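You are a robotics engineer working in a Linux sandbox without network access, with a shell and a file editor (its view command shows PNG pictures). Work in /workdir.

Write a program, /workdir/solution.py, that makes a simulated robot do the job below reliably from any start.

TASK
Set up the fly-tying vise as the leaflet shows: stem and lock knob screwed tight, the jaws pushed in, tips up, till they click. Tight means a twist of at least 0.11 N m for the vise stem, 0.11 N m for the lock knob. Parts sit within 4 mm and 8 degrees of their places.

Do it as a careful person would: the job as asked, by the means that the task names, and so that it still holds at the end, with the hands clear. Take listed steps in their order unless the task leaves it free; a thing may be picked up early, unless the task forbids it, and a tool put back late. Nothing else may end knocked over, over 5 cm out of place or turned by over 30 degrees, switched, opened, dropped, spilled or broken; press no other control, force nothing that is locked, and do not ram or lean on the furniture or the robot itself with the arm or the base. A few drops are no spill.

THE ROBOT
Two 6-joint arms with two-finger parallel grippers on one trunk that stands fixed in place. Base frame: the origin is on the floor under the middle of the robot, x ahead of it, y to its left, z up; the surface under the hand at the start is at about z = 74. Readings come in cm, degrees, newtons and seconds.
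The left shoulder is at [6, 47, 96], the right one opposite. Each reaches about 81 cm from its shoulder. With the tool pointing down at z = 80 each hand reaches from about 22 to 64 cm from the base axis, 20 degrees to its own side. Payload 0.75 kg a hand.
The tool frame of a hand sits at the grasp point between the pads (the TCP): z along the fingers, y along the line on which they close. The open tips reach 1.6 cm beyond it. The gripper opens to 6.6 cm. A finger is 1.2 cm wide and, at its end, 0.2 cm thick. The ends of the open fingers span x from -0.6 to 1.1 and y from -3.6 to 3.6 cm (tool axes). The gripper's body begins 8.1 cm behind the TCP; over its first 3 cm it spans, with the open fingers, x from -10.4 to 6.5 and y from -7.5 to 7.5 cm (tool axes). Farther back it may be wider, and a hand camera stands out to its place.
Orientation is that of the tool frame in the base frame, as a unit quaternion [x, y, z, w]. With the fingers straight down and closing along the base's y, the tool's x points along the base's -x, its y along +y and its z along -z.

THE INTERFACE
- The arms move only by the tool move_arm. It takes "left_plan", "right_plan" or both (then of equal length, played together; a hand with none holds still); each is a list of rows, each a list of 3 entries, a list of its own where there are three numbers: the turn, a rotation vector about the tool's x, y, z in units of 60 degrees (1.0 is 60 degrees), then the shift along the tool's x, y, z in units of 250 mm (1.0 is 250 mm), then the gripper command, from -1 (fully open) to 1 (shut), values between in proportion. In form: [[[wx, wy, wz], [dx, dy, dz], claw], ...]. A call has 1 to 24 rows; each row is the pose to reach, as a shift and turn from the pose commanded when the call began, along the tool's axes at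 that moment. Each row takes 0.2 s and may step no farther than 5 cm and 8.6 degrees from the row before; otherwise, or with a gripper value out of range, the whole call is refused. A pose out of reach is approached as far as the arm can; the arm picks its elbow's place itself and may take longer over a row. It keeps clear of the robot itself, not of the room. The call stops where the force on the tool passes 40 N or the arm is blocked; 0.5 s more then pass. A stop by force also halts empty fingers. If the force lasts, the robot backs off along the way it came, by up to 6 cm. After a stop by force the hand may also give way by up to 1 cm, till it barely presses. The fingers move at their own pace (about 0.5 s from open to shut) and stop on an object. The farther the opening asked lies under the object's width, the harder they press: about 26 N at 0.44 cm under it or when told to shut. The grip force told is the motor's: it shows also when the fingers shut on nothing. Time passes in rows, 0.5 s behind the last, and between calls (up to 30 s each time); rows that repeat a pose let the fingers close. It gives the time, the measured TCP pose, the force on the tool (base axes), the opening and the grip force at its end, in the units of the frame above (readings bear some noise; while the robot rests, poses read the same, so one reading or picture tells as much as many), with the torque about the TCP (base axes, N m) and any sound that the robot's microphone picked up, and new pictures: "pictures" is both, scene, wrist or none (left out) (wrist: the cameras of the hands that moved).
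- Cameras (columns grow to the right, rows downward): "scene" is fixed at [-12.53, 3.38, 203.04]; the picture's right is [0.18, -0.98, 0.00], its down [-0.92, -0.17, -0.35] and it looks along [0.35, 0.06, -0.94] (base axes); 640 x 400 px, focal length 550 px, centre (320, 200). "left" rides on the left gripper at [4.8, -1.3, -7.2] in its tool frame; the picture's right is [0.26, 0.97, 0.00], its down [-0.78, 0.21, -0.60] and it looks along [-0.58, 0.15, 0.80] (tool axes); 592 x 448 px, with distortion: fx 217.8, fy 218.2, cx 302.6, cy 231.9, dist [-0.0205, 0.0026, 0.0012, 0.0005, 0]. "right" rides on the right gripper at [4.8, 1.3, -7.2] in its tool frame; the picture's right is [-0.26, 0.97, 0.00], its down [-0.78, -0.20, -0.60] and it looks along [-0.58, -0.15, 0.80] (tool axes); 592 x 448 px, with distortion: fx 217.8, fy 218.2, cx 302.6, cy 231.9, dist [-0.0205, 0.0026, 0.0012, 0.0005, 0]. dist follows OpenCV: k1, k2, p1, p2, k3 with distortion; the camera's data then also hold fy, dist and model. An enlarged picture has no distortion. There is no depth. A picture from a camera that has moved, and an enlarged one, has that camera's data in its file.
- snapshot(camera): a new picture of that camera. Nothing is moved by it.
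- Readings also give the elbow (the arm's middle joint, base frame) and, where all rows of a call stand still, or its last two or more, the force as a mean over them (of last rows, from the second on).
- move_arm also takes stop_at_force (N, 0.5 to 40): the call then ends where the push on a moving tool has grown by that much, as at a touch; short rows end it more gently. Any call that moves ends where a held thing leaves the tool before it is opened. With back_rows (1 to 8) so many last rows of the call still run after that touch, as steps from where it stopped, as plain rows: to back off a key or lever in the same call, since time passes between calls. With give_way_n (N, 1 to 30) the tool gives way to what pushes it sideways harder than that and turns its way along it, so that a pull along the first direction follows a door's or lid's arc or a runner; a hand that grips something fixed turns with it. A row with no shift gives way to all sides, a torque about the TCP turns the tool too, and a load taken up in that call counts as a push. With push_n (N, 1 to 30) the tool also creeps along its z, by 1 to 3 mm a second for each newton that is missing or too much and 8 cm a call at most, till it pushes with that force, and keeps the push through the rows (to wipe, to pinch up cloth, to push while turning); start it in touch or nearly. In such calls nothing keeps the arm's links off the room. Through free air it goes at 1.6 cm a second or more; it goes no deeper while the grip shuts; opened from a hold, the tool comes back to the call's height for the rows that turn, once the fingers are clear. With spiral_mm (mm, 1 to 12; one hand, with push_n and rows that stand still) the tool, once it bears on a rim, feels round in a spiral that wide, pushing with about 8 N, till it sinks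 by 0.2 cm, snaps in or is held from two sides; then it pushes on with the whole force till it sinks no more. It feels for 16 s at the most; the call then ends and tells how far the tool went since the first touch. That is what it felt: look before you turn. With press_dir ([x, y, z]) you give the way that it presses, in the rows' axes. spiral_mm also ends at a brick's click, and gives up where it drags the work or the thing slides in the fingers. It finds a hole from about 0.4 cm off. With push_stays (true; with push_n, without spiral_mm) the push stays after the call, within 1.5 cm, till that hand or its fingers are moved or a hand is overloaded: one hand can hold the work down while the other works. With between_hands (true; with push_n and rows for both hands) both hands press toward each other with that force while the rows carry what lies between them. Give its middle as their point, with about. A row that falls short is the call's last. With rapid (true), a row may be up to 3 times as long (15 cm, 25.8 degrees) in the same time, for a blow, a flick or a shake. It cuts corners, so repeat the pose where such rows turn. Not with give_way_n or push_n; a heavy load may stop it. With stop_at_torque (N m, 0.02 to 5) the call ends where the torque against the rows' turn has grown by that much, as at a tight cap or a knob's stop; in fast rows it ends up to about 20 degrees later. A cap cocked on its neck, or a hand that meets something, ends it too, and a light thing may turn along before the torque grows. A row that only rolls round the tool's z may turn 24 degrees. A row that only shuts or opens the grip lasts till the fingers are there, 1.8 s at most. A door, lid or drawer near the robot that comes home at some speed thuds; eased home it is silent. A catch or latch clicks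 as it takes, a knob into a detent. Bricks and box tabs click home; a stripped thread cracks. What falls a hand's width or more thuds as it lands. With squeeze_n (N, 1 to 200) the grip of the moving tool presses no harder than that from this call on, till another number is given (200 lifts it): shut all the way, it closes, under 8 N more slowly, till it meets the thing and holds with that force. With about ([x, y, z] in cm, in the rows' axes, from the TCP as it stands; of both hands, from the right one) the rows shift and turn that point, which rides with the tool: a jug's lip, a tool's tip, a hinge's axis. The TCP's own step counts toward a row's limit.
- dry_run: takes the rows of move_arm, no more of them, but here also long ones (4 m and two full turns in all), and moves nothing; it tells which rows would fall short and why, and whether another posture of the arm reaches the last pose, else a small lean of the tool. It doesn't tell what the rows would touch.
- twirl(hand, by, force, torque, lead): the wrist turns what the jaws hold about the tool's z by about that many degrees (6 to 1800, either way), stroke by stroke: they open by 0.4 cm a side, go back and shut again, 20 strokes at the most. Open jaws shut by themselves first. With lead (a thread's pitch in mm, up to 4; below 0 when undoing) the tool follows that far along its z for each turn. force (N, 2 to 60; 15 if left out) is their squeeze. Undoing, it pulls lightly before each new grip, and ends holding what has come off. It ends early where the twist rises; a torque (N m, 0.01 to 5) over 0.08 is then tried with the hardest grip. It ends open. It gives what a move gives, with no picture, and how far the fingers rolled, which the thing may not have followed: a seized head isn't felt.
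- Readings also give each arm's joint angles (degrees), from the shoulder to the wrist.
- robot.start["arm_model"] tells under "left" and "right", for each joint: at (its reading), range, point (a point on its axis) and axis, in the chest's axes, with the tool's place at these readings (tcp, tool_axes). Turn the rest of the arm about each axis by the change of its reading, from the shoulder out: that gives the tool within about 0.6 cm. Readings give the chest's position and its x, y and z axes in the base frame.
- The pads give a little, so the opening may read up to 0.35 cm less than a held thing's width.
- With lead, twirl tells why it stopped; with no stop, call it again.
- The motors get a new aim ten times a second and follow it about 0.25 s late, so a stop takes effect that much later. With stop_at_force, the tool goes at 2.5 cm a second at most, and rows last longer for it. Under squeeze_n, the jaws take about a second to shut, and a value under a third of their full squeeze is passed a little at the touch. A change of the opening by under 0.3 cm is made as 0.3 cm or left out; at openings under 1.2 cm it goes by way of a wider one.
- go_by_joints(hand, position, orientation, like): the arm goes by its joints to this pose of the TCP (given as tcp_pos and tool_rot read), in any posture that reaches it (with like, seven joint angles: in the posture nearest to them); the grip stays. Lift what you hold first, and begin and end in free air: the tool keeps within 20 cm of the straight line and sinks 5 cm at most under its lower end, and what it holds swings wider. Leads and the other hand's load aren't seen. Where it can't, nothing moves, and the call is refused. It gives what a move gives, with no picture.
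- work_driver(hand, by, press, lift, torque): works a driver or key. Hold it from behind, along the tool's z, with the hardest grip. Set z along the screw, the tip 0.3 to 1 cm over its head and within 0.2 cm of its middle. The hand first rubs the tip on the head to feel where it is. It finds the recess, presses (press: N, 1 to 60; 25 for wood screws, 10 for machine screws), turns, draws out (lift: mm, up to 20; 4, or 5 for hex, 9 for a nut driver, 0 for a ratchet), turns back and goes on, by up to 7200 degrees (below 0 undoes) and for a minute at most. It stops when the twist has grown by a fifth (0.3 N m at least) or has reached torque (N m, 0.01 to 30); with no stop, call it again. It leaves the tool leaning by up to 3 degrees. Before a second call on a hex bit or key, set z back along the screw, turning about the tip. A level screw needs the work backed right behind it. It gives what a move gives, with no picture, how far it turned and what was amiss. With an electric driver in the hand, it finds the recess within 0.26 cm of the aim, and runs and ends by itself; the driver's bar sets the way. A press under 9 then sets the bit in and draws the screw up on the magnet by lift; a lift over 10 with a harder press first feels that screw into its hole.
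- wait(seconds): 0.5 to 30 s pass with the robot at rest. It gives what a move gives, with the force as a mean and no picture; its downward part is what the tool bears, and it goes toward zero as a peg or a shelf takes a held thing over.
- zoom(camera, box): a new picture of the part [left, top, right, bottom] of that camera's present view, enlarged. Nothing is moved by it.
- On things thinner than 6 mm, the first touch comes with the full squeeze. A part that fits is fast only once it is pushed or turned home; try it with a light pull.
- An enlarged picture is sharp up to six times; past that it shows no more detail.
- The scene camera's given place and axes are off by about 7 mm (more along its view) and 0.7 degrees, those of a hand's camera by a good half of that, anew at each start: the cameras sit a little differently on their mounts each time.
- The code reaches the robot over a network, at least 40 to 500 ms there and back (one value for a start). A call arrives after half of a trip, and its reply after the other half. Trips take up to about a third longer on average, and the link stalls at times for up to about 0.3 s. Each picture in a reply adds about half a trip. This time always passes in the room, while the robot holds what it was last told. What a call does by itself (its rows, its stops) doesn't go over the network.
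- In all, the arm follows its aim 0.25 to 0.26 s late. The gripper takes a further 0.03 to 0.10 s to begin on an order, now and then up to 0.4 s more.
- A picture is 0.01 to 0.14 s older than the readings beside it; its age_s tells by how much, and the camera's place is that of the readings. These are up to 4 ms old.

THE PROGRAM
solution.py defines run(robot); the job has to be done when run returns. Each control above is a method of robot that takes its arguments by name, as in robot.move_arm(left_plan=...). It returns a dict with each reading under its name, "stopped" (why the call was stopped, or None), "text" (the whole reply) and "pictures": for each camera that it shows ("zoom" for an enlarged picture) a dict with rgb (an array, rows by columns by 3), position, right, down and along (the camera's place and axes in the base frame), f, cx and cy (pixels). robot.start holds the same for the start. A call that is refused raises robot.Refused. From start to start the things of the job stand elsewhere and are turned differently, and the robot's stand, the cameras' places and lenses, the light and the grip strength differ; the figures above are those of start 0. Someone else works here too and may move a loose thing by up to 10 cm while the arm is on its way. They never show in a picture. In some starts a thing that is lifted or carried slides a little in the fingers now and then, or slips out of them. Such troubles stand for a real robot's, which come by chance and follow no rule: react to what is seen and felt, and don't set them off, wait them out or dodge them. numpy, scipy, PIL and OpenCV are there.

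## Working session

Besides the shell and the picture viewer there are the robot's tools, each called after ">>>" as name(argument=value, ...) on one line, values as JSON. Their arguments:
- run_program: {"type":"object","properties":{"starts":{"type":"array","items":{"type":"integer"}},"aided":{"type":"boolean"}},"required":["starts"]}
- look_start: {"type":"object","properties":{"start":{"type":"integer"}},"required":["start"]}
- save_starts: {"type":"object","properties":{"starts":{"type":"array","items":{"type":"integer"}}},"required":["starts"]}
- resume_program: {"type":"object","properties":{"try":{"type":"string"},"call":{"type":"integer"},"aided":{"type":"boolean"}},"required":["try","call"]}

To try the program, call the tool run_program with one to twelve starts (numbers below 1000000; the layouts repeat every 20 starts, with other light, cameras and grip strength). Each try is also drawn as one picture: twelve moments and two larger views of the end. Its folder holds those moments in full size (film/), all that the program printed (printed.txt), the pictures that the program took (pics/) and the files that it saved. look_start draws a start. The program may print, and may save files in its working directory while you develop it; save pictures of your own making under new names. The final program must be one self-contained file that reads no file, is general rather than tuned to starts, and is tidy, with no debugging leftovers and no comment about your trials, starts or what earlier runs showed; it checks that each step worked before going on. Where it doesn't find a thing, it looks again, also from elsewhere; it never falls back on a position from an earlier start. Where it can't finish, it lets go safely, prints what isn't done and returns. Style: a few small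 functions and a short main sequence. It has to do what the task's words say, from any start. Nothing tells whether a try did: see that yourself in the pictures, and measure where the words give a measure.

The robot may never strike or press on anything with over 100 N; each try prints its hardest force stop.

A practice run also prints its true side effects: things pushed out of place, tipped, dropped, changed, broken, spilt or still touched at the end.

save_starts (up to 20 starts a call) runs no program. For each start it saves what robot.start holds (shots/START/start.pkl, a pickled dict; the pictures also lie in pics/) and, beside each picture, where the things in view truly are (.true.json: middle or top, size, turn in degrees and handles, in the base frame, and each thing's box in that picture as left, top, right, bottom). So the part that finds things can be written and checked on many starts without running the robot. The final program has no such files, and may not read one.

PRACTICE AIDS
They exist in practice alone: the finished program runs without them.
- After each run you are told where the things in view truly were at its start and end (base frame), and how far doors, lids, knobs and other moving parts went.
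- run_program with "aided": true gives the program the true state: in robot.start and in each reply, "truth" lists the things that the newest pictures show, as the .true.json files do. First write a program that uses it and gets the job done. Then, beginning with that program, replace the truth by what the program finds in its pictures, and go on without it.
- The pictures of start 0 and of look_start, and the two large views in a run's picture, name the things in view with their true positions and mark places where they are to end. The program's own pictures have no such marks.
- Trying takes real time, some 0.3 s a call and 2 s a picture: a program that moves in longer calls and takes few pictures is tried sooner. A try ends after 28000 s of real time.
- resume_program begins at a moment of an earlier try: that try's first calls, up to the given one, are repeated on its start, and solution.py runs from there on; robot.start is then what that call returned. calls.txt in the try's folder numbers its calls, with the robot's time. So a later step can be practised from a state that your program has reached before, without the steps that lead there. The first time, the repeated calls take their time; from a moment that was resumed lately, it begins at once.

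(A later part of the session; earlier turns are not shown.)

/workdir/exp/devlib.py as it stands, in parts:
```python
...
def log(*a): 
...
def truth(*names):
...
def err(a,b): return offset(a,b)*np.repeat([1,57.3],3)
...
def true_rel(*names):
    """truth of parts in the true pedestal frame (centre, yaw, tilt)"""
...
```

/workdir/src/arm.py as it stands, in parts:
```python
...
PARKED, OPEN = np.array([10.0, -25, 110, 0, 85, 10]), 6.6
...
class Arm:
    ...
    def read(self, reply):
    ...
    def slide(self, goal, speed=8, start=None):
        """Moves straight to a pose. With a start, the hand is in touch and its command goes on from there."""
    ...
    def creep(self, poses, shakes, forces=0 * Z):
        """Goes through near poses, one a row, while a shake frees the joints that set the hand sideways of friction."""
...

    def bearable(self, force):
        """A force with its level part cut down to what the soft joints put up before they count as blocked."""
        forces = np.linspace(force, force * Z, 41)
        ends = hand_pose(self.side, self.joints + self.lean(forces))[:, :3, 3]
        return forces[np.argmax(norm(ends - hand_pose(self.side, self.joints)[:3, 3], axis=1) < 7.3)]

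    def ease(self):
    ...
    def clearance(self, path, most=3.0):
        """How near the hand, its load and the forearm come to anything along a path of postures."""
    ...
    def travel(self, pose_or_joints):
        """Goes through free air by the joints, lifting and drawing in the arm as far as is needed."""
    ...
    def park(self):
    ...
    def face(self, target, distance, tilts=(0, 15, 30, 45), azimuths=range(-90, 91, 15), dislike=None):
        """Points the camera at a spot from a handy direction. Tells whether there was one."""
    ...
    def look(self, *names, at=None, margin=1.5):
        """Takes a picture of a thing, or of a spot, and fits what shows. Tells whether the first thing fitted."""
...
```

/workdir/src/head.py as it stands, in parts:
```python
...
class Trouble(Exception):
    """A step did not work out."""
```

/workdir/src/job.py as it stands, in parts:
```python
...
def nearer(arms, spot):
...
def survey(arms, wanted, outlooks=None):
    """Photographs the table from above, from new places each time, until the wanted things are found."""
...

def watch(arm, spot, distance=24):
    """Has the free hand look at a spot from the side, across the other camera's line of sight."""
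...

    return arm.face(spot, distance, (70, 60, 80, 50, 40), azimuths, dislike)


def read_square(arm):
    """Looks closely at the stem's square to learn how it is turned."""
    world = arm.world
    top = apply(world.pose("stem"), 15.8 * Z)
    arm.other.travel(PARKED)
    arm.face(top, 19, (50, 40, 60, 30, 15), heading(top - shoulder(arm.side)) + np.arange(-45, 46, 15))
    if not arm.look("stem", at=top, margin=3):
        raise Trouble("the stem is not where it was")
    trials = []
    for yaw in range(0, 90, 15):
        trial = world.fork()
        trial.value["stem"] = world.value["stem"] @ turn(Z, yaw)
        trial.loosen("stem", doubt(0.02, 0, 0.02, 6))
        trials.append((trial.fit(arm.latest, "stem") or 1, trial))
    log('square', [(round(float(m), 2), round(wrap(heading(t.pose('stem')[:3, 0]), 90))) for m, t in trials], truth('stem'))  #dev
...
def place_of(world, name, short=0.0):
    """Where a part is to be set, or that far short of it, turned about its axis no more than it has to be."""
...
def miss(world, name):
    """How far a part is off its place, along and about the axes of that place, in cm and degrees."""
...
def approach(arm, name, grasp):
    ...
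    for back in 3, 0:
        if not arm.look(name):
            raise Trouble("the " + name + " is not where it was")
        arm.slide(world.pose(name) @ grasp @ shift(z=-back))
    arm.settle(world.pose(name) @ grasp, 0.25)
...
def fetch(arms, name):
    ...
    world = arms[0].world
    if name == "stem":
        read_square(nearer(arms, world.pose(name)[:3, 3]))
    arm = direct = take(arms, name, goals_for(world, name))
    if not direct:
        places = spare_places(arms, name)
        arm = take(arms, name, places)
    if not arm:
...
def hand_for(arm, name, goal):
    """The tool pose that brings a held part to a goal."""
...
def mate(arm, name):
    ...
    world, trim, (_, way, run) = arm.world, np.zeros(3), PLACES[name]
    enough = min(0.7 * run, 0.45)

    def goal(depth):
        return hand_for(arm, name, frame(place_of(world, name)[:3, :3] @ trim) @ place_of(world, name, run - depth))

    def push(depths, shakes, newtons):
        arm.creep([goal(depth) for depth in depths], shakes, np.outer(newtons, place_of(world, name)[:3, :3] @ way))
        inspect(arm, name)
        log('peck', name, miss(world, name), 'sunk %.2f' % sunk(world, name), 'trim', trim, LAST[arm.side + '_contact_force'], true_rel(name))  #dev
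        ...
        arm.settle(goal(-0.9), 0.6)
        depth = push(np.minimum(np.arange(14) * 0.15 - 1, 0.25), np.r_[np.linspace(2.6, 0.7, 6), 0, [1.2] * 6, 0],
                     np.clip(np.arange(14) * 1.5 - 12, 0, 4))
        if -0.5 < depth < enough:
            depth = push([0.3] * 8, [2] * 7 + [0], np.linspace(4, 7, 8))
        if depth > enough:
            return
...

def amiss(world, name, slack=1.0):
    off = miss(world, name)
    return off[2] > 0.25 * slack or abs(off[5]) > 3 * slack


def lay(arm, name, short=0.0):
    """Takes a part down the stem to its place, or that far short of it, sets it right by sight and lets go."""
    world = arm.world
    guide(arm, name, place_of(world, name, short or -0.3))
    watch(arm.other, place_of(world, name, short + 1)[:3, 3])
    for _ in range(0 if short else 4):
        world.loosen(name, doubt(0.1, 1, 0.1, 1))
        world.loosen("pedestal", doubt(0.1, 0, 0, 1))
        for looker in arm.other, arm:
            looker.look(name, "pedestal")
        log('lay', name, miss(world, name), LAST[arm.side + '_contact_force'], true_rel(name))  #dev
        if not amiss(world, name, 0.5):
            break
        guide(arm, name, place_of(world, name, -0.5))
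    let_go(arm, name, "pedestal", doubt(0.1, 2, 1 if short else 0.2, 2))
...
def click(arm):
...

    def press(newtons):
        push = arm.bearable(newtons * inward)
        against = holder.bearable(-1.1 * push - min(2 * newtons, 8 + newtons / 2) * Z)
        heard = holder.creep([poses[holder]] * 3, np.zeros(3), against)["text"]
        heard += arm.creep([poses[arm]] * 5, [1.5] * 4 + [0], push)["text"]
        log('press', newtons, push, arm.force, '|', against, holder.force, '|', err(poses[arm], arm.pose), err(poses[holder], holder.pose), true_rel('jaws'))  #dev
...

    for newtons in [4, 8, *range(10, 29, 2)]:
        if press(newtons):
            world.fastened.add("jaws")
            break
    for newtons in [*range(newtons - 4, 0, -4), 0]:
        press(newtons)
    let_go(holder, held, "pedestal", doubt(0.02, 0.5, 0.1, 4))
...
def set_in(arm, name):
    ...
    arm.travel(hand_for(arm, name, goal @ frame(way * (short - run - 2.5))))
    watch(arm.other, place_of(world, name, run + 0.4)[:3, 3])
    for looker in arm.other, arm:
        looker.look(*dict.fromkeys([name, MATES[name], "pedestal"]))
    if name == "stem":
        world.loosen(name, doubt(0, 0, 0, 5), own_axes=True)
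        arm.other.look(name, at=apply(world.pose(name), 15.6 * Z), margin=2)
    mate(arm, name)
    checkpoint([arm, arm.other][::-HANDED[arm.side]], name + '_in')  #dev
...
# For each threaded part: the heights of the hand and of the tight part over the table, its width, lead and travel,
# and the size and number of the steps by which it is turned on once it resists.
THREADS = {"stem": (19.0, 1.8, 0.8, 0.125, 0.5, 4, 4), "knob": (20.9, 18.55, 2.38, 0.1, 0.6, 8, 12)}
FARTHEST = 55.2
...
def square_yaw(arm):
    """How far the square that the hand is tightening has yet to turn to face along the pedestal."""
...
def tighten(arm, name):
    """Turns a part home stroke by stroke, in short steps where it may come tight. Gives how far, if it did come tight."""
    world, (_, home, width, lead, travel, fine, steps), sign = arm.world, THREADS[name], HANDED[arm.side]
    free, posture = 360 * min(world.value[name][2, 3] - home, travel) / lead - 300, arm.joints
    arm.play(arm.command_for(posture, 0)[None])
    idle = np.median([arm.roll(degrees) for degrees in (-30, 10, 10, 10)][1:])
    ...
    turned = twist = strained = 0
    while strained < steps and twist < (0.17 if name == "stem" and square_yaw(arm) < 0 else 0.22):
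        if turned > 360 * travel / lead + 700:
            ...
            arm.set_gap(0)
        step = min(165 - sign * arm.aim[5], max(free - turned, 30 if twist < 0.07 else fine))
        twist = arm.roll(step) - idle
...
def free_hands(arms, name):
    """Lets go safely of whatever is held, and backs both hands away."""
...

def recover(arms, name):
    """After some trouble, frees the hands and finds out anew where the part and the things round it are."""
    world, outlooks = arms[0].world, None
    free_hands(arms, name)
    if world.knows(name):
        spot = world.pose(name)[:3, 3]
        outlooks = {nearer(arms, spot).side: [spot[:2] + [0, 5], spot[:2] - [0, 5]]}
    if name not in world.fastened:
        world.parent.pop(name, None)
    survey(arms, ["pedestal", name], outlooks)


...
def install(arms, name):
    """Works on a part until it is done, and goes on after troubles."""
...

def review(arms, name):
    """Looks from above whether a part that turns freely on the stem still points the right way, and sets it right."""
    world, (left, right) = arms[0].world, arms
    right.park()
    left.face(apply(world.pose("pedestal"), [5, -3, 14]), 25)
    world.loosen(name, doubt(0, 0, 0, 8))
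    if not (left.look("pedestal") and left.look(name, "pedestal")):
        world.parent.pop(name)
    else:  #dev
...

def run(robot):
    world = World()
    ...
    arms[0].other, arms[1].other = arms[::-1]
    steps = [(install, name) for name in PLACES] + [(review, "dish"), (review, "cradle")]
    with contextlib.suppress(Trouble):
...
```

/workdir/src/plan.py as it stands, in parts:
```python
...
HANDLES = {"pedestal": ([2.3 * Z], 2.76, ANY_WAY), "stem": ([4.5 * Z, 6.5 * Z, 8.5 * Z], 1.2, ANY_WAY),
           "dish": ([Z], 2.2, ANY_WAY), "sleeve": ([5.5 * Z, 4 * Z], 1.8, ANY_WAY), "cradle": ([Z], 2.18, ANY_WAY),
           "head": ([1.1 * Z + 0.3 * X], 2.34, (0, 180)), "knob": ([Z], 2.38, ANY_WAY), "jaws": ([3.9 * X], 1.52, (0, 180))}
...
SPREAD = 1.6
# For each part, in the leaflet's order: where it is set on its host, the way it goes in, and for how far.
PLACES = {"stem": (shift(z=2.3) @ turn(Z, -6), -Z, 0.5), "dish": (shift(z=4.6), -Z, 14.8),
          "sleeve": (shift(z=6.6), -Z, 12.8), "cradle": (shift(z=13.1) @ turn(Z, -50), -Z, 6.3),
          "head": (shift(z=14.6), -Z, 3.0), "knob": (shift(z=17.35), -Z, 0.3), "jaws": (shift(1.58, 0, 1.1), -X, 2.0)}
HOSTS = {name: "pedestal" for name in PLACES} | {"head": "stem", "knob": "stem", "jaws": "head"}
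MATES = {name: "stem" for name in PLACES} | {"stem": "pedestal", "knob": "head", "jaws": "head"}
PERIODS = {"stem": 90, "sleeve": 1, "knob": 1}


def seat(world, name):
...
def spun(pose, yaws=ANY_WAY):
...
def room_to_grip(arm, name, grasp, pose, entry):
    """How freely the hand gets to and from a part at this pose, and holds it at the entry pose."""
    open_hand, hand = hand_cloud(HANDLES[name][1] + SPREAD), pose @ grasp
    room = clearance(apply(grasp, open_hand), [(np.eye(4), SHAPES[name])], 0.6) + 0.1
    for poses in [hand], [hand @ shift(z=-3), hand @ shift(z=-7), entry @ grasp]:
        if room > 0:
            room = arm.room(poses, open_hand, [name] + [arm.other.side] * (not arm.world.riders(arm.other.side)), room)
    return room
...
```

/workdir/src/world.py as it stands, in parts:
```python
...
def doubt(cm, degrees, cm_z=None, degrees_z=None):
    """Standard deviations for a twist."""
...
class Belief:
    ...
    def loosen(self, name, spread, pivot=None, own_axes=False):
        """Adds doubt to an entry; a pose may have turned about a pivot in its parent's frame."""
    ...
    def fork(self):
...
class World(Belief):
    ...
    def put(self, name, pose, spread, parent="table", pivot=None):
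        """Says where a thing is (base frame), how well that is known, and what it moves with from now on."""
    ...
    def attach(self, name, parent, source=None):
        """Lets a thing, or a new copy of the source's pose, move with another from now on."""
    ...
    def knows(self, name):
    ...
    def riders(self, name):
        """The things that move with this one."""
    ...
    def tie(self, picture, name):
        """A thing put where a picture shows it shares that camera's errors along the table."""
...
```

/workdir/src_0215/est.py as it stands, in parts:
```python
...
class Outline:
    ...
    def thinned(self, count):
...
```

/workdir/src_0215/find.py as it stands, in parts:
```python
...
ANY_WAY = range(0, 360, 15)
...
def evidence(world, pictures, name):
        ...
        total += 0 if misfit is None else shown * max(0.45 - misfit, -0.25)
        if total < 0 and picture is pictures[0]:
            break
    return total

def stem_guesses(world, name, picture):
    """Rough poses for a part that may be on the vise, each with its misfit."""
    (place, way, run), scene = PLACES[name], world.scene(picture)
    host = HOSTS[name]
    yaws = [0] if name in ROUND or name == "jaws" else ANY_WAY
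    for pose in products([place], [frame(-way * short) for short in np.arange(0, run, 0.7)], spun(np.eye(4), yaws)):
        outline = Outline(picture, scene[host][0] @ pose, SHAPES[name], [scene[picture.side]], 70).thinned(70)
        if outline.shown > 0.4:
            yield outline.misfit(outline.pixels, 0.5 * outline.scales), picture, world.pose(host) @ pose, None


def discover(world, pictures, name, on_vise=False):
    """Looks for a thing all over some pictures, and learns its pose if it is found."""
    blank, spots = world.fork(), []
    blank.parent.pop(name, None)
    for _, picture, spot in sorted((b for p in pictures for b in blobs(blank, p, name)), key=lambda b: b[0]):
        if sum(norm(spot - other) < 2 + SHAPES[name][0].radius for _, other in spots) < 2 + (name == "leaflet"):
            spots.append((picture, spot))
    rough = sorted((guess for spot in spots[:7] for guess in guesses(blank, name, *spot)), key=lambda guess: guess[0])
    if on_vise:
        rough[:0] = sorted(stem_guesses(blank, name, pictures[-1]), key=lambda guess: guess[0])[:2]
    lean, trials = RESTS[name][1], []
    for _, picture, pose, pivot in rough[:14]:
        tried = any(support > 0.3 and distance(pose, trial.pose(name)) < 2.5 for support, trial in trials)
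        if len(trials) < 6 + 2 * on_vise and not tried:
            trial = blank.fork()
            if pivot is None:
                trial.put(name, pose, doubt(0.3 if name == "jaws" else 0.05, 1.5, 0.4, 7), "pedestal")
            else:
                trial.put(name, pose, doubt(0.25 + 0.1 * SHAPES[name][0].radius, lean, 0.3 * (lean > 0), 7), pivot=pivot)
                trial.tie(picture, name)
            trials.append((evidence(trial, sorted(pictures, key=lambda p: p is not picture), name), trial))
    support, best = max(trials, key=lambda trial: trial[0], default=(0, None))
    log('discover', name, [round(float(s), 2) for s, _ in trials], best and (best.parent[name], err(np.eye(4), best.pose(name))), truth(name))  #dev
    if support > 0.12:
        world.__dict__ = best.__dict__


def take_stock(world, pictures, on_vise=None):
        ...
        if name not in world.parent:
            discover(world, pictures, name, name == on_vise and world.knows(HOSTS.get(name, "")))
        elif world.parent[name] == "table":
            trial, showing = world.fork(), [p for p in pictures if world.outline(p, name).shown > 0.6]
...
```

View /workdir/s1.jpg

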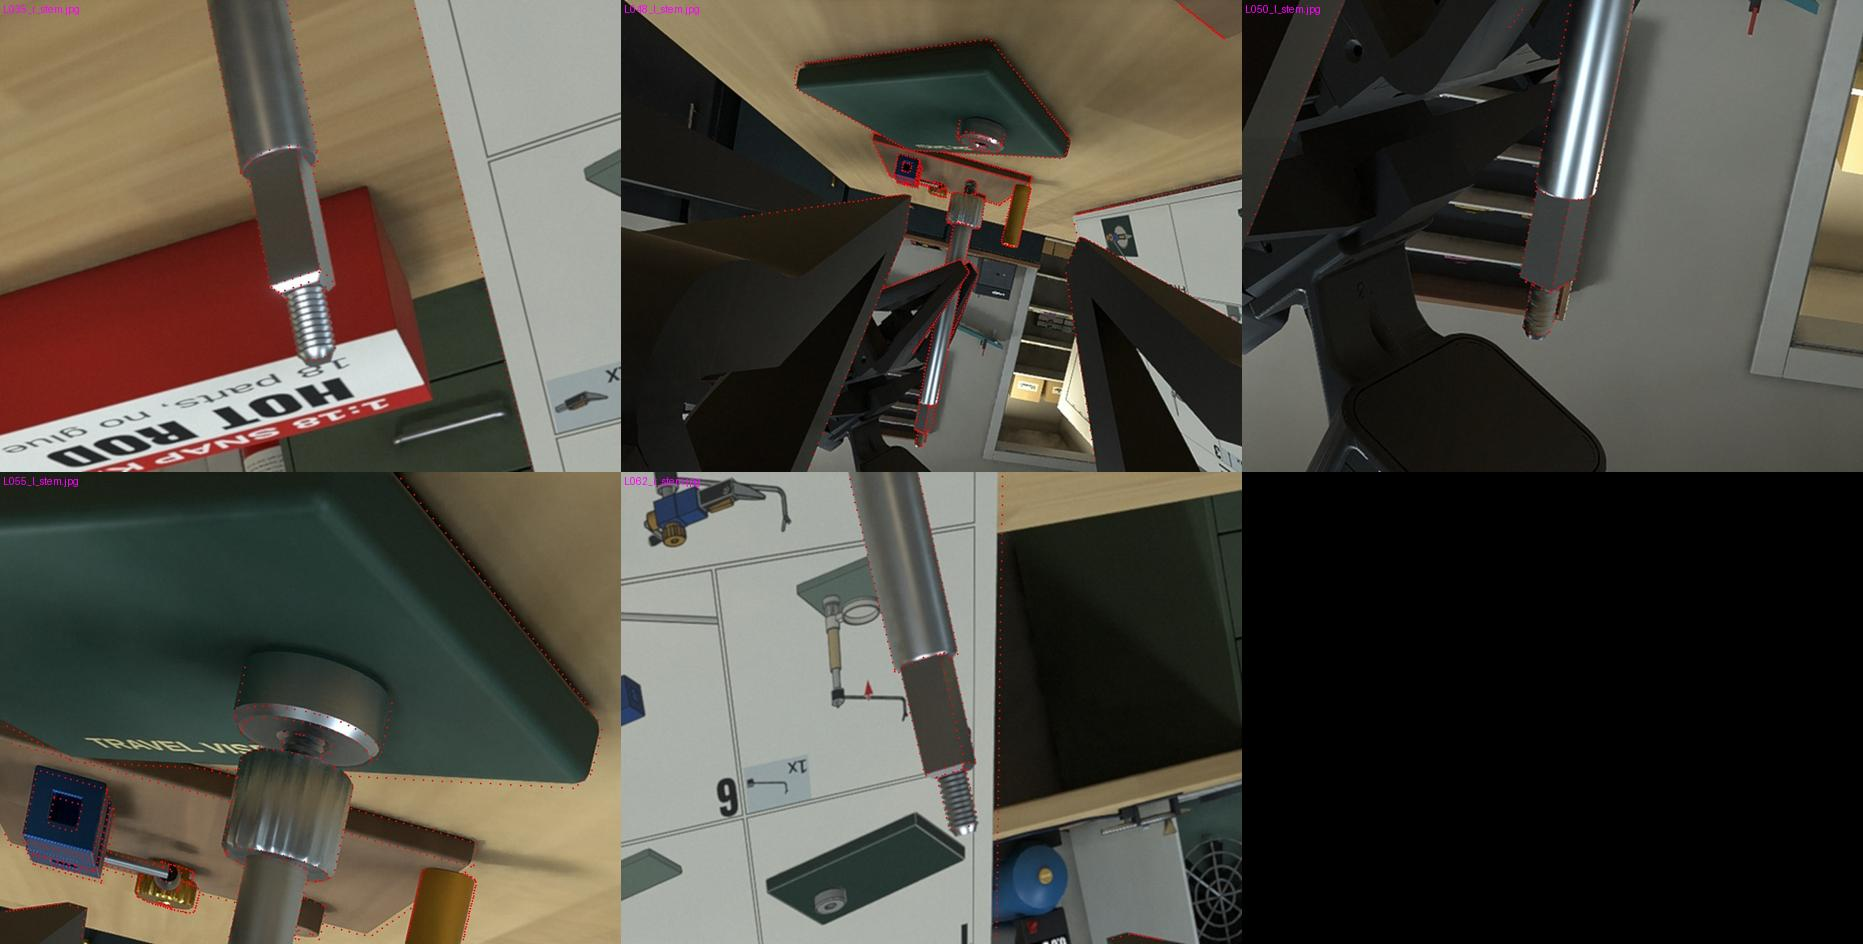

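```bash
cd /workdir && cat > /tmp/e1.py <<'EOF'
import sys; sys.path.insert(0,'/workdir')
from sub import sub
sub('plan','''    open_hand, hand = hand_cloud(HANDLES[name][1] + SPREAD), pose @ grasp
    room = clearance(apply(grasp, open_hand), [(np.eye(4), SHAPES[name])], 0.6) + 0.1
''','''    world, (points, width, _), hand = arm.world, HANDLES[name], pose @ grasp
    open_hand, limbs = hand_cloud(width + SPREAD), [s for s in SHAPES[name] if s.gap(np.array(points)).min() > 0.95]
    room = min(clearance(apply(grasp, open_hand), [(np.eye(4), SHAPES[name])], 0.6) + 0.1,
               clearance(apply(grasp, hand_cloud(width)), [(np.eye(4), limbs)], 0.6) + 0.1)
    if name in SWIVELS and world.parent.get("head") == "pedestal":
        room = min(room, clearance(apply(hand, hand_cloud(width)), [(world.pose("head"), SHAPES["head"])]) - 0.4)
''')
sub('plan','''[name] + [arm.other.side] * (not arm.world.riders(arm.other.side)), room)''','''[name] + [arm.other.side] * (not world.riders(arm.other.side)), room)''')
sub('plan','''PERIODS = {"stem": 90, "sleeve": 1, "knob": 1}''','''PERIODS = {"stem": 90, "sleeve": 1, "knob": 1}
# The parts that turn freely on the stem, and by how many degrees they may be off.
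SWIVELS = {"dish": 5, "cradle": 3.5}''')
sub('plan','turn(Z, -6), -Z, 0.5)','turn(Z, -4), -Z, 0.5)')
sub('arm','''    def bearable(self, force):
        """A force with its level part cut down to what the soft joints put up before they count as blocked."""
        forces = np.linspace(force, force * Z, 41)
        ends = hand_pose(self.side, self.joints + self.lean(forces))[:, :3, 3]
        return forces[np.argmax(norm(ends - hand_pose(self.side, self.joints)[:3, 3], axis=1) < 7.3)]
''','''    def bearable(self, force, reach):
        """A force cut down so that the command leads the hand by no more than reach; else it would count as blocked."""
        here, ahead = hand_pose(self.side, self.joints + np.outer([0, 1], self.lean(force)))[:, :3, 3]
        return force * reach / max(norm(ahead - here), reach)
''')
# finder
sub('find','''def stem_guesses(world, name, picture):
    """Rough poses for a part that may be on the vise, each with its misfit."""
    (place, way, run), scene = PLACES[name], world.scene(picture)
    host = HOSTS[name]
    yaws = [0] if name in ROUND or name == "jaws" else ANY_WAY
    for pose in products([place], [frame(-way * short) for short in np.arange(0, run, 0.7)], spun(np.eye(4), yaws)):
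        outline = Outline(picture, scene[host][0] @ pose, SHAPES[name], [scene[picture.side]], 70).thinned(70)
        if outline.shown > 0.4:
            yield outline.misfit(outline.pixels, 0.5 * outline.scales), picture, world.pose(host) @ pose, None


def discover(world, pictures, name, on_vise=False):
    """Looks for a thing all over some pictures, and learns its pose if it is found."""
    blank, spots = world.fork(), []
    blank.parent.pop(name, None)
    for _, picture, spot in sorted((b for p in pictures for b in blobs(blank, p, name)), key=lambda b: b[0]):
        if sum(norm(spot - other) < 2 + SHAPES[name][0].radius for _, other in spots) < 2 + (name == "leaflet"):
            spots.append((picture, spot))
    rough = sorted((guess for spot in spots[:7] for guess in guesses(blank, name, *spot)), key=lambda guess: guess[0])
    if on_vise:
        rough[:0] = sorted(stem_guesses(blank, name, pictures[-1]), key=lambda guess: guess[0])[:2]
    lean, trials = RESTS[name][1], []
    for _, picture, pose, pivot in rough[:14]:
        tried = any(support > 0.3 and distance(pose, trial.pose(name)) < 2.5 for support, trial in trials)
        if len(trials) < 6 + 2 * on_vise and not tried:
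            trial = blank.fork()
            if pivot is None:
                trial.put(name, pose, doubt(0.3 if name == "jaws" else 0.05, 1.5, 0.4, 7), "pedestal")
            else:
                trial.put(name, pose, doubt(0.25 + 0.1 * SHAPES[name][0].radius, lean, 0.3 * (lean > 0), 7), pivot=pivot)
                trial.tie(picture, name)
            trials.append((evidence(trial, sorted(pictures, key=lambda p: p is not picture), name), trial))
    support, best = max(trials, key=lambda trial: trial[0], default=(0, None))
    log('discover', name, [round(float(s), 2) for s, _ in trials], best and (best.parent[name], err(np.eye(4), best.pose(name))), truth(name))  #dev
    if support > 0.12:
        world.__dict__ = best.__dict__
''','''def trials_on_table(world, pictures, name):
    """Tries the likeliest poses of a thing that lies about. Gives each outcome with how much speaks for it."""
    spots, trials, lean, size = [], [], RESTS[name][1], SHAPES[name][0].radius
    for _, picture, spot in sorted((b for p in pictures for b in blobs(world, p, name)), key=lambda b: b[0]):
        if sum(norm(spot - other) < 2 + size for _, other in spots) < 2 + (name == "leaflet"):
            spots.append((picture, spot))
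    rough = sorted((guess for spot in spots[:7] for guess in guesses(world, name, *spot)), key=lambda guess: guess[0])
    for _, picture, pose, pivot in rough[:14]:
        if len(trials) < 6 and not any(support > 0.3 and distance(pose, trial.pose(name)) < 2.5 for support, trial in trials):
            trial = world.fork()
            trial.put(name, pose, doubt(0.25 + 0.1 * size, lean, 0.3 * (lean > 0), 7), pivot=pivot)
            trial.tie(picture, name)
            support = evidence(trial, sorted(pictures, key=lambda p: p is not picture), name)
            afloat = max(abs((trial.pose(name) - pose)[2, 3]) - 0.6, 0)
            trials.append((support * (0.8 if pose[2, 2] < -0.5 else 1) - afloat / 2, trial))
    return trials


def trials_on_vise(world, pictures, name):
    """Like trials_on_table, for a part that may be on the vise."""
    (place, way, run), rough, trials = PLACES[name], [], []
    scenes = [world.scene(picture) for picture in pictures]
    for short in np.arange(0, run, 0.7):
        for pose in spun(place @ frame(-way * short), [0] if name in ROUND or name == "jaws" else range(0, 360, 12)):
            outlines = [Outline(picture, scene[HOSTS[name]][0] @ pose, SHAPES[name], [scene[picture.side]], 70)
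                        for picture, scene in zip(pictures, scenes)]
            support = sum(0.6 - o.misfit(o.pixels, 0.4 * o.scales) for o in outlines if o.shown > 0.4)
            rough.append((support + 0.1 * (short == 0), world.pose(HOSTS[name]) @ pose))
    for _, pose in sorted(rough, key=lambda guess: -guess[0])[:4]:
        trial = world.fork()
        trial.put(name, pose, doubt(0.3 if name == "jaws" else 0.05, 1.5, 0.3, 6), "pedestal")
        trials.append((evidence(trial, pictures, name), trial))
    return trials


def discover(world, pictures, name, searches=(trials_on_table,)):
    """Looks for a thing all over some pictures, and learns its pose if it is found. Tells whether it was."""
    blank = world.fork()
    blank.parent.pop(name, None)
    trials = [trial for search_for in searches for trial in search_for(blank, pictures, name)]
    support, best = max(trials, key=lambda trial: trial[0], default=(0, None))
    log('discover', name, [round(float(s), 2) for s, _ in trials], best and (best.parent[name], err(np.eye(4), best.pose(name))), truth(name))  #dev
    if support > 0.12:
        world.__dict__ = best.__dict__
    return support > 0.12
''')
sub('find','''            discover(world, pictures, name, name == on_vise and world.knows(HOSTS.get(name, "")))
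''','''            mounted = name == on_vise and world.knows(HOSTS.get(name, ""))
            discover(world, pictures, name, [trials_on_table] + [trials_on_vise] * mounted)
''')
sub('find','''        if total < 0 and picture is pictures[0]:
''','''        if total < 0 and picture is pictures[0] and world.parent[name] == "table":
''')
J='job'
sub(J,'''def watch(arm, spot, distance=24):''','''def watch(arm, spot, distance=24, tilts=(70, 60, 80, 50, 40)):''')
sub(J,'''    return arm.face(spot, distance, (70, 60, 80, 50, 40), azimuths, dislike)''','''    return arm.face(spot, distance, tilts, azimuths, dislike)''')
sub(J,'''def read_square(arm):
    """Looks closely at the stem's square to learn how it is turned."""
    world = arm.world
    top = apply(world.pose("stem"), 15.8 * Z)
    arm.other.travel(PARKED)
    arm.face(top, 19, (50, 40, 60, 30, 15), heading(top - shoulder(arm.side)) + np.arange(-45, 46, 15))
''','''def read_square(arm, yaws):
    """Looks closely at the stem's square to learn which of some turns it is near, and how near."""
    world = arm.world
    top = apply(world.pose("stem"), 15.8 * Z)
    arm.other.park()
    watch(arm, top, 19, (50, 40, 60, 30, 15))
''')
sub(J,'''    for yaw in range(0, 90, 15):
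        trial = world.fork()
        trial.value["stem"] = world.value["stem"] @ turn(Z, yaw)
        trial.loosen("stem", doubt(0.02, 0, 0.02, 6))
''','''    for yaw in yaws:
        trial = world.fork()
        trial.value["stem"] = world.value["stem"] @ turn(Z, yaw)
        trial.loosen("stem", doubt(0.02, 0, 0.02, 6), own_axes=True)
''')
sub(J,'''        read_square(nearer(arms, world.pose(name)[:3, 3]))''','''        read_square(nearer(arms, world.pose(name)[:3, 3]), range(0, 90, 15))''')
sub(J,'''    watch(arm.other, place_of(world, name, run + 0.4)[:3, 3])
    for looker in arm.other, arm:
        looker.look(*dict.fromkeys([name, MATES[name], "pedestal"]))
    if name == "stem":
        world.loosen(name, doubt(0, 0, 0, 5), own_axes=True)
        arm.other.look(name, at=apply(world.pose(name), 15.6 * Z), margin=2)
''','''    if name == "stem":
        read_square(arm.other, [-7, 0, 7])
    watch(arm.other, place_of(world, name, run + 0.4)[:3, 3])
    for looker in arm.other, arm:
        looker.look(*dict.fromkeys([name, MATES[name], "pedestal"]))
''')
sub(J,'''        if not arm.look(name):
            raise Trouble("the " + name + " is not where it was")
        arm.slide(world.pose(name) @ grasp @ shift(z=-back))''','''        if not arm.look(name) and not (world.parent[name] == "pedestal" and arm.look("pedestal")):
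            raise Trouble("the " + name + " is not where it was")
        arm.slide(world.pose(name) @ grasp @ shift(z=-back))''')
# mate
sub(J,'''    enough = min(0.7 * run, 0.45)

    def goal(depth):
        return hand_for(arm, name, frame(place_of(world, name)[:3, :3] @ trim) @ place_of(world, name, run - depth))

    def push(depths, shakes, newtons):
        arm.creep([goal(depth) for depth in depths], shakes, np.outer(newtons, place_of(world, name)[:3, :3] @ way))
''','''    enough, level = min(0.7 * run, 0.45), way[2] == 0

    def goal(depth, lift=0.0):
        aside = frame(place_of(world, name)[:3, :3] @ trim + lift * Z)
        return hand_for(arm, name, aside @ place_of(world, name, run - depth))

    def push(depths, lifts, shakes, newtons):
        forces = np.outer(np.minimum(newtons, 4 if level else 7), place_of(world, name)[:3, :3] @ way)
        arm.creep(list(map(goal, depths, lifts)), shakes, forces)
''')
sub(J,'''        depth = push(np.minimum(np.arange(14) * 0.15 - 1, 0.25), np.r_[np.linspace(2.6, 0.7, 6), 0, [1.2] * 6, 0],
                     np.clip(np.arange(14) * 1.5 - 12, 0, 4))
        if -0.5 < depth < enough:
            depth = push([0.3] * 8, [2] * 7 + [0], np.linspace(4, 7, 8))
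''','''        depth = push(np.minimum(np.arange(14) * 0.15 - 1, 0.25), np.zeros(14),
                     np.r_[np.linspace(2.6, 0.7, 6), 0, [1.2] * 6, 0], np.clip(np.arange(14) * 1.5 - 12, 0, 4))
        if -0.5 < depth < enough:
            lifts = level * np.array([1, 2, 3, 2, 1, 0, -1, -2, -1, 0, 0]) * 0.12 * -np.sign(miss(world, name)[2])
            depth = push([0.3] * 11, lifts, [2] * 10 + [0], np.linspace(4, 7, 11))
''')
sub(J,'''def amiss(world, name, slack=1.0):
    off = miss(world, name)
    return off[2] > 0.25 * slack or abs(off[5]) > 3 * slack
''','''def amiss(world, name, slack=1.0):
    off = miss(world, name)
    return off[2] > 0.3 * slack or abs(off[5]) > SWIVELS.get(name, 6) * slack
''')
sub(J,'''        world.loosen(name, doubt(0.1, 1, 0.1, 1))
        world.loosen("pedestal", doubt(0.1, 0, 0, 1))
        for looker in arm.other, arm:
            looker.look(name, "pedestal")
        log('lay', name, miss(world, name), LAST[arm.side + '_contact_force'], true_rel(name))  #dev
        if not amiss(world, name, 0.5):
            break
''','''        off = miss(world, name)
        world.put(name, place_of(world, name, off[2]) @ turn(Z, off[5]), doubt(0.03, 1, 0.15, 2), "pedestal")
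        world.loosen("pedestal", doubt(0.1, 0, 0, 1))
        for looker in arm.other, arm:
            looker.look(name, "pedestal")
        world.attach(name, arm.side)
        log('lay', name, miss(world, name), LAST[arm.side + '_contact_force'], true_rel(name))  #dev
        if not amiss(world, name, 0.5):
            break
''')
sub(J,'''    def press(newtons):
        push = arm.bearable(newtons * inward)
        against = holder.bearable(-1.1 * push - min(2 * newtons, 8 + newtons / 2) * Z)
        heard = holder.creep([poses[holder]] * 3, np.zeros(3), against)["text"]
''','''    def press(newtons, jolt=1.1):
        push = arm.bearable(newtons * inward, 6.3 + 0.075 * newtons)
        against = holder.bearable(-push * (1.1 if norm(push) > newtons - 1 else jolt), 6.5) - min(2 * newtons, 11) * Z
        heard = holder.creep([poses[holder]] * 3, np.zeros(3), against)["text"]
''')
sub(J,'''    for newtons in [4, 8, *range(10, 29, 2)]:
        if press(newtons):
            world.fastened.add("jaws")
            break
    for newtons in [*range(newtons - 4, 0, -4), 0]:
''','''    for newtons, jolt in zip([4, 8, 11, *range(13, 28)], itertools.cycle([0.7, 1.3])):
        if press(newtons, jolt):
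            world.fastened.add("jaws")
            break
    for newtons in [*range(newtons - 4, 0, -4), 0]:
''')
sub(J,'''THREADS = {"stem": (19.0, 1.8, 0.8, 0.125, 0.5, 4, 4), "knob": (20.9, 18.55, 2.38, 0.1, 0.6, 8, 12)}''','''THREADS = {"stem": (19.0, 1.8, 0.8, 0.125, 0.5, 4), "knob": (20.65, 18.55, 2.38, 0.1, 0.6, 12)}''')
sub(J,'''# and the size and number of the steps by which it is turned on once it resists.''','''# and the number of small steps by which it is turned on once it resists.''')
sub(J,'''    world, (_, home, width, lead, travel, fine, steps), sign = arm.world, THREADS[name], HANDED[arm.side]
    free, posture = 360 * min(world.value[name][2, 3] - home, travel) / lead - 300, arm.joints
''','''    world, (_, home, width, lead, travel, steps), sign = arm.world, THREADS[name], HANDED[arm.side]
    free, posture = (360 * travel / lead - 70) * (world.value[name][2, 3] > home + 0.55 * travel), arm.joints
''')
sub(J,'''    while strained < steps and twist < (0.17 if name == "stem" and square_yaw(arm) < 0 else 0.22):''','''    while strained < steps and twist < (0.23 if name == "stem" and square_yaw(arm) > 3 else 0.18):''')
sub(J,'''max(free - turned, 30 if twist < 0.07 else fine))''','''max(free - turned, 14 if twist < 0.07 else 4))''')
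sub(J,'''    world, outlooks = arms[0].world, None
    free_hands(arms, name)
    if world.knows(name):
''','''    world, outlooks = arms[0].world, None
    free_hands(arms, name)
    if world.parent.get(name) == "pedestal" and (name in world.fastened or examine(arms, name)):
        return
    if world.knows(name):
''')
sub(J,'''    if name not in world.fastened:
        world.parent.pop(name, None)
    survey(arms, ["pedestal", name], outlooks)
''','''    world.parent.pop(name, None)
    survey(arms, ["pedestal", name], outlooks)
''')
sub(J,'''def recover(arms, name):''','''def examine(arms, name):
    """Looks from above and from the side how a part sits on the vise. Tells whether it was seen there."""
    world, (left, right) = arms[0].world, arms
    middle = apply(world.pose("pedestal"), [4, 0, 11])
    right.park()
    left.face(middle, 28)
    watch(right, middle, 30)
    world.loosen("pedestal", doubt(0.2, 0, 0, 2))
    seen = [arm.look("pedestal", "stem", at=middle, margin=11) for arm in arms]
    return any(seen) and discover(world, [arm.latest for arm in arms], name, [trials_on_vise])


def recover(arms, name):''')
s=open('/workdir/src/job.py').read()
a=s.index('def review(arms, name):'); b=s.index('def run(robot):')
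s=s[:a]+'''def review(arms, name):
    """Looks whether a part that turns freely on the stem still points the right way, and sets it right."""
    examine(arms, name)
    log('review', name, miss(arms[0].world, name), true_rel(name))  #dev
    install(arms, name)


'''+s[b:]
s=s.replace('[(review, "dish"), (review, "cradle")]','[(review, name) for name in SWIVELS]')
open('/workdir/src/job.py','w').write(s)
EOF
python3 /tmp/e1.py && python3 build.py dev exp/none.py 2400 && grep -n '"stem"\] \|look("pedestal", "stem"' src/job.py; export OMP_NUM_THREADS=1 OPENBLAS_NUM_THREADS=1; (timeout 500 python3 t_plan.py 0 1 2 3 4 5 6 7 8 9 > /tmp/a.txt & timeout 500 python3 t_plan.py 10 11 12 13 14 15 16 17 18 19 > /tmp/b.txt; wait); cat /tmp/a.txt /tmp/b.txt
```

```text
56:        trial.value["stem"] = world.value["stem"] @ turn(Z, yaw)
459:    arm.look("pedestal", "stem")
463:    arm.other.look("pedestal", "stem")
497:    seen = [arm.look("pedestal", "stem", at=middle, margin=11) for arm in arms]
0 rL 50 rR 74 aL -136 aR 128 stem l1.2 t34/r2.3 t58 | dish l2.1 t-42 +0/-/again l1.0 t50/again - | sleeve l2.4 t-75/r7.7 t90 | cradle l0.7 t12/- | head l1.0 t12/- | knob -/- | jaws l1.1 t-12/- 3s
1 rL 50 rR 66 aL 129 aR 23 stem l2.1 t50/r1.2 t34 | dish l1.7 t-42 +0/-/again l1.0 t50/again r1.5 t58 | sleeve l0.8 t34/r1.1 t34 | cradle l0.9 t-12/- | head l1.3 t24/r1.4 t50 | knob l1.7 t42/r1.8 t42 | jaws l1.0 t0/- 5s
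2 rL 54 rR 62 aL 41 aR -67 stem l4.0 t75/r1.0 t34 | dish l2.1 t-42 +0/-/again l0.7 t58/again r1.5 t50 | sleeve -/r1.7 t75 | cradle l1.0 t-12/- | head -/r2.0 t50 | knob l2.2 t42/r1.5 t34 | jaws l1.5 t-12/- 4s
3 rL 50 rR 74 aL -72 aR -169 stem l2.1 t50/r2.0 t50 | dish l1.6 t-50 +0/-/again l0.6 t50/again r3.4 t50 | sleeve l1.8 t90/r2.2 t75 | cradle l0.6 t0/- | head l1.6 t24/- | knob l2.4 t42/r2.1 t50 | jaws l1.1 t-12/- 4s
4 rL 52 rR 61 aL 40 aR -73 stem -/r1.0 t34 | dish l2.4 t-12 +6/-/again l0.7 t58/again r1.5 t50 | sleeve l5.9 t90/r1.9 t75 | cradle l1.0 t-12/- | head -/r2.1 t50 | knob -/r1.4 t24 | jaws l1.3 t-12/- 4s
5 rL 56 rR 73 aL -142 aR 125 stem l2.5 t66/r2.0 t50 | dish l1.9 t-42 +0/-/again l1.1 t50/again - | sleeve l1.2 t34/r2.0 t58 | cradle l1.1 t-12/- | head l1.4 t34/- | knob -/r3.5 t-50 | jaws l1.1 t12/- 2s
6 rL 52 rR 67 aL -148 aR 108 stem l3.4 t66/r1.2 t42 | dish l1.8 t-42 +0/-/again l1.1 t50/again r4.2 t50 | sleeve l1.1 t34/r1.1 t42 | cradle l1.0 t-12/- | head l1.6 t34/- | knob -/r1.5 t-50 | jaws l1.0 t0/- 4s
7 rL 48 rR 75 aL -153 aR 110 stem l1.4 t34/r2.4 t58 | dish l3.4 t50 +0/-/again l1.1 t50/again - | sleeve l0.9 t42/r2.1 t58 | cradle l0.8 t-12/- | head l1.0 t12/- | knob l1.9 t50/r1.4 t90 | jaws l1.0 t12/- 3s
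8 rL 52 rR 59 aL 88 aR -28 stem l5.2 t75/r0.9 t34 | dish l2.1 t-42 +0/-/again l1.1 t50/again r1.0 t58 | sleeve l1.6 t34/r0.8 t34 | cradle l0.9 t-12/- | head l2.1 t24/r1.3 t24 | knob l1.6 t12/r1.4 t24 | jaws l1.1 t-12/- 4s
9 rL 59 rR 76 aL 142 aR 54 stem l2.1 t66/r3.1 t58 | dish l1.8 t50 +0/-/again l1.2 t50/again - | sleeve l1.0 t34/r2.7 t66 | cradle l1.4 t-12/- | head l1.4 t24/- | knob l2.5 t42/r2.6 t58 | jaws l1.1 t12/- 2s
10 rL 59 rR 76 aL -157 aR 115 stem l2.5 t66/r2.5 t66 | dish l1.9 t-42 +0/-/again l1.3 t50/again - | sleeve l1.4 t34/r2.4 t66 | cradle l1.3 t24/- | head l1.5 t34/- | knob l2.4 t42/r2.4 t58 | jaws l1.1 t12/- 2s
11 rL 55 rR 68 aL -100 aR 161 stem -/r1.3 t42 | dish l2.1 t-42 +0/-/again l1.2 t50/again r2.0 t50 | sleeve l1.9 t42/r1.3 t42 | cradle l1.0 t12/- | head l2.0 t42/- | knob -/r1.6 t-50 | jaws l1.2 t0/- 4s
12 rL 47 rR 69 aL 38 aR -69 stem l1.5 t50/r1.4 t42 | dish l1.8 t-42 +0/-/again l0.7 t50/again r2.4 t66 | sleeve l0.9 t34/r1.4 t42 | cradle l0.8 t0/- | head l1.4 t-12/- | knob -/r1.1 t90 | jaws l1.1 t12/- 3s
13 rL 40 rR 72 aL -35 aR -146 stem l2.2 t50/r1.7 t50 | dish l2.8 t-12 +6/-/again l0.9 t50/again r2.7 t50 | sleeve l0.7 t34/r1.5 t50 | cradle l0.9 t-12/- | head l1.7 t24/- | knob l2.4 t50/r1.8 t-50 | jaws l1.0 t12/- 4s
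14 rL 53 rR 69 aL 70 aR -29 stem l2.6 t66/r1.5 t50 | dish l3.0 t24 +4/-/again l0.7 t50/again r1.8 t58 | sleeve l1.0 t34/r1.5 t42 | cradle l0.5 t-12/- | head l2.3 t24/r1.5 t50 | knob l2.6 t42/r1.7 t42 | jaws l1.2 t-12/- 2s
15 rL 55 rR 67 aL -165 aR 94 stem l2.9 t75/r1.2 t34 | dish l2.1 t-42 +0/-/again l1.4 t50/again r2.8 t58 | sleeve l1.4 t34/r1.1 t42 | cradle l1.2 t-12/- | head l1.6 t24/- | knob -/r1.0 t90 | jaws l1.1 t12/- 3s
16 rL 55 rR 74 aL -122 aR 145 stem l2.8 t58/r2.1 t58 | dish l1.7 t50 +0/-/again l1.1 t50/again r6.4 t58 | sleeve l2.0 t66/r1.8 t58 | cradle l1.1 t12/- | head l1.5 t34/- | knob -/- | jaws l1.1 t12/- 3s
17 rL 41 rR 68 aL 52 aR -65 stem l1.3 t34/r1.4 t42 | dish l2.0 t-42 +0/-/again l1.6 t50/again r2.9 t50 | sleeve l0.7 t34/r1.5 t42 | cradle l0.9 t-12/- | head l1.1 t0/- | knob l1.9 t34/r1.6 t-50 | jaws l1.0 t-12/- 4s
18 rL 56 rR 58 aL 57 aR -54 stem -/r0.9 t34 | dish l2.0 t-42 +0/-/again l0.8 t50/again r0.8 t50 | sleeve -/r0.8 t34 | cradle l0.9 t12/r3.7 t42 | head -/r1.2 t50 | knob -/r1.3 t24 | jaws l1.8 t-24/- 4s
19 rL 49 rR 69 aL 135 aR 31 stem l1.7 t50/r1.5 t50 | dish l1.8 t-42 +0/-/again l1.0 t50/again r1.7 t58 | sleeve l0.7 t34/r1.3 t42 | cradle l1.1 t-12/- | head l1.3 t12/r1.9 t50 | knob l1.8 t24/r1.7 t42 | jaws l1.0 t0/- 5s
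```

```bash
cd /workdir; ls; wc -l src/*; cat lg.sh; cat build.py
```

```text
build.py
cal_an.py
cal_fit.py
crop.py
dev0.py
dev1.py
dimfit.py
exp
fake.py
lg.sh
pics
refit.py
runs
s1.jpg
shapes_dev.py
sheet.py
shots
solution.py
src
src_0045
src_0130
src_0215
start0
sub.py
t_find.py
t_fine.py
t_fine2.py
t_jaws.py
t_k.py
t_k2.py
t_k3.py
t_lay.py
t_plan.py
t_relay.py
t_sad.py
v
  250 src/arm.py
   59 src/base0.py
   91 src/est.py
  124 src/find.py
  160 src/geo.py
   18 src/head.py
  581 src/job.py
   71 src/kin.py
   22 src/kin0.py
   87 src/pic.py
  123 src/plan.py
   66 src/shapes.py
  194 src/world.py
 1846 total
#!/bin/sh
# lg.sh RUN [from-pattern]
grep -v '] look ' runs/$1/log.txt | grep -v 'twist -\?0.0[0-9]\|CHECKPOINT.*_\(held\|in\)x\|square \[\|stops so far: [0-9]*, the hardest at [0-9]* N.\]$' | sed -n "/${2:-.}/,\$p" | cut -c1-${W:-230}
import sys
# build.py [final | dev MAIN SECONDS]
PARTS='head geo shapes kin pic est world find arm plan job'.split()
import os
src=''.join(open(f'/workdir/src/{p}.py').read().rstrip('\n')+'\n\n\n' for p in PARTS if os.path.exists(f'/workdir/src/{p}.py')).rstrip('\n')+'\n'
if __name__=='__main__':
    if sys.argv[1]=='final': src=''.join(l for l in src.splitlines(True) if not l.rstrip().endswith('#dev'))
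    else:
        src+='\n\n'+open('/workdir/exp/devlib.py').read()+'\n\n'+open(sys.argv[2]).read()+f'''
_run=run
def run(robot):
    import faulthandler,traceback
    faulthandler.dump_traceback_later({int(sys.argv[3])}, exit=True)
    try: _run(Logged(robot))
    except Exception: traceback.print_exc(file=sys.stdout)
    dump(); print("wall",round(time.time()-T0),"cpu",round(time.process_time()))
'''
    open('/workdir/solution.py','w').write(src)
```

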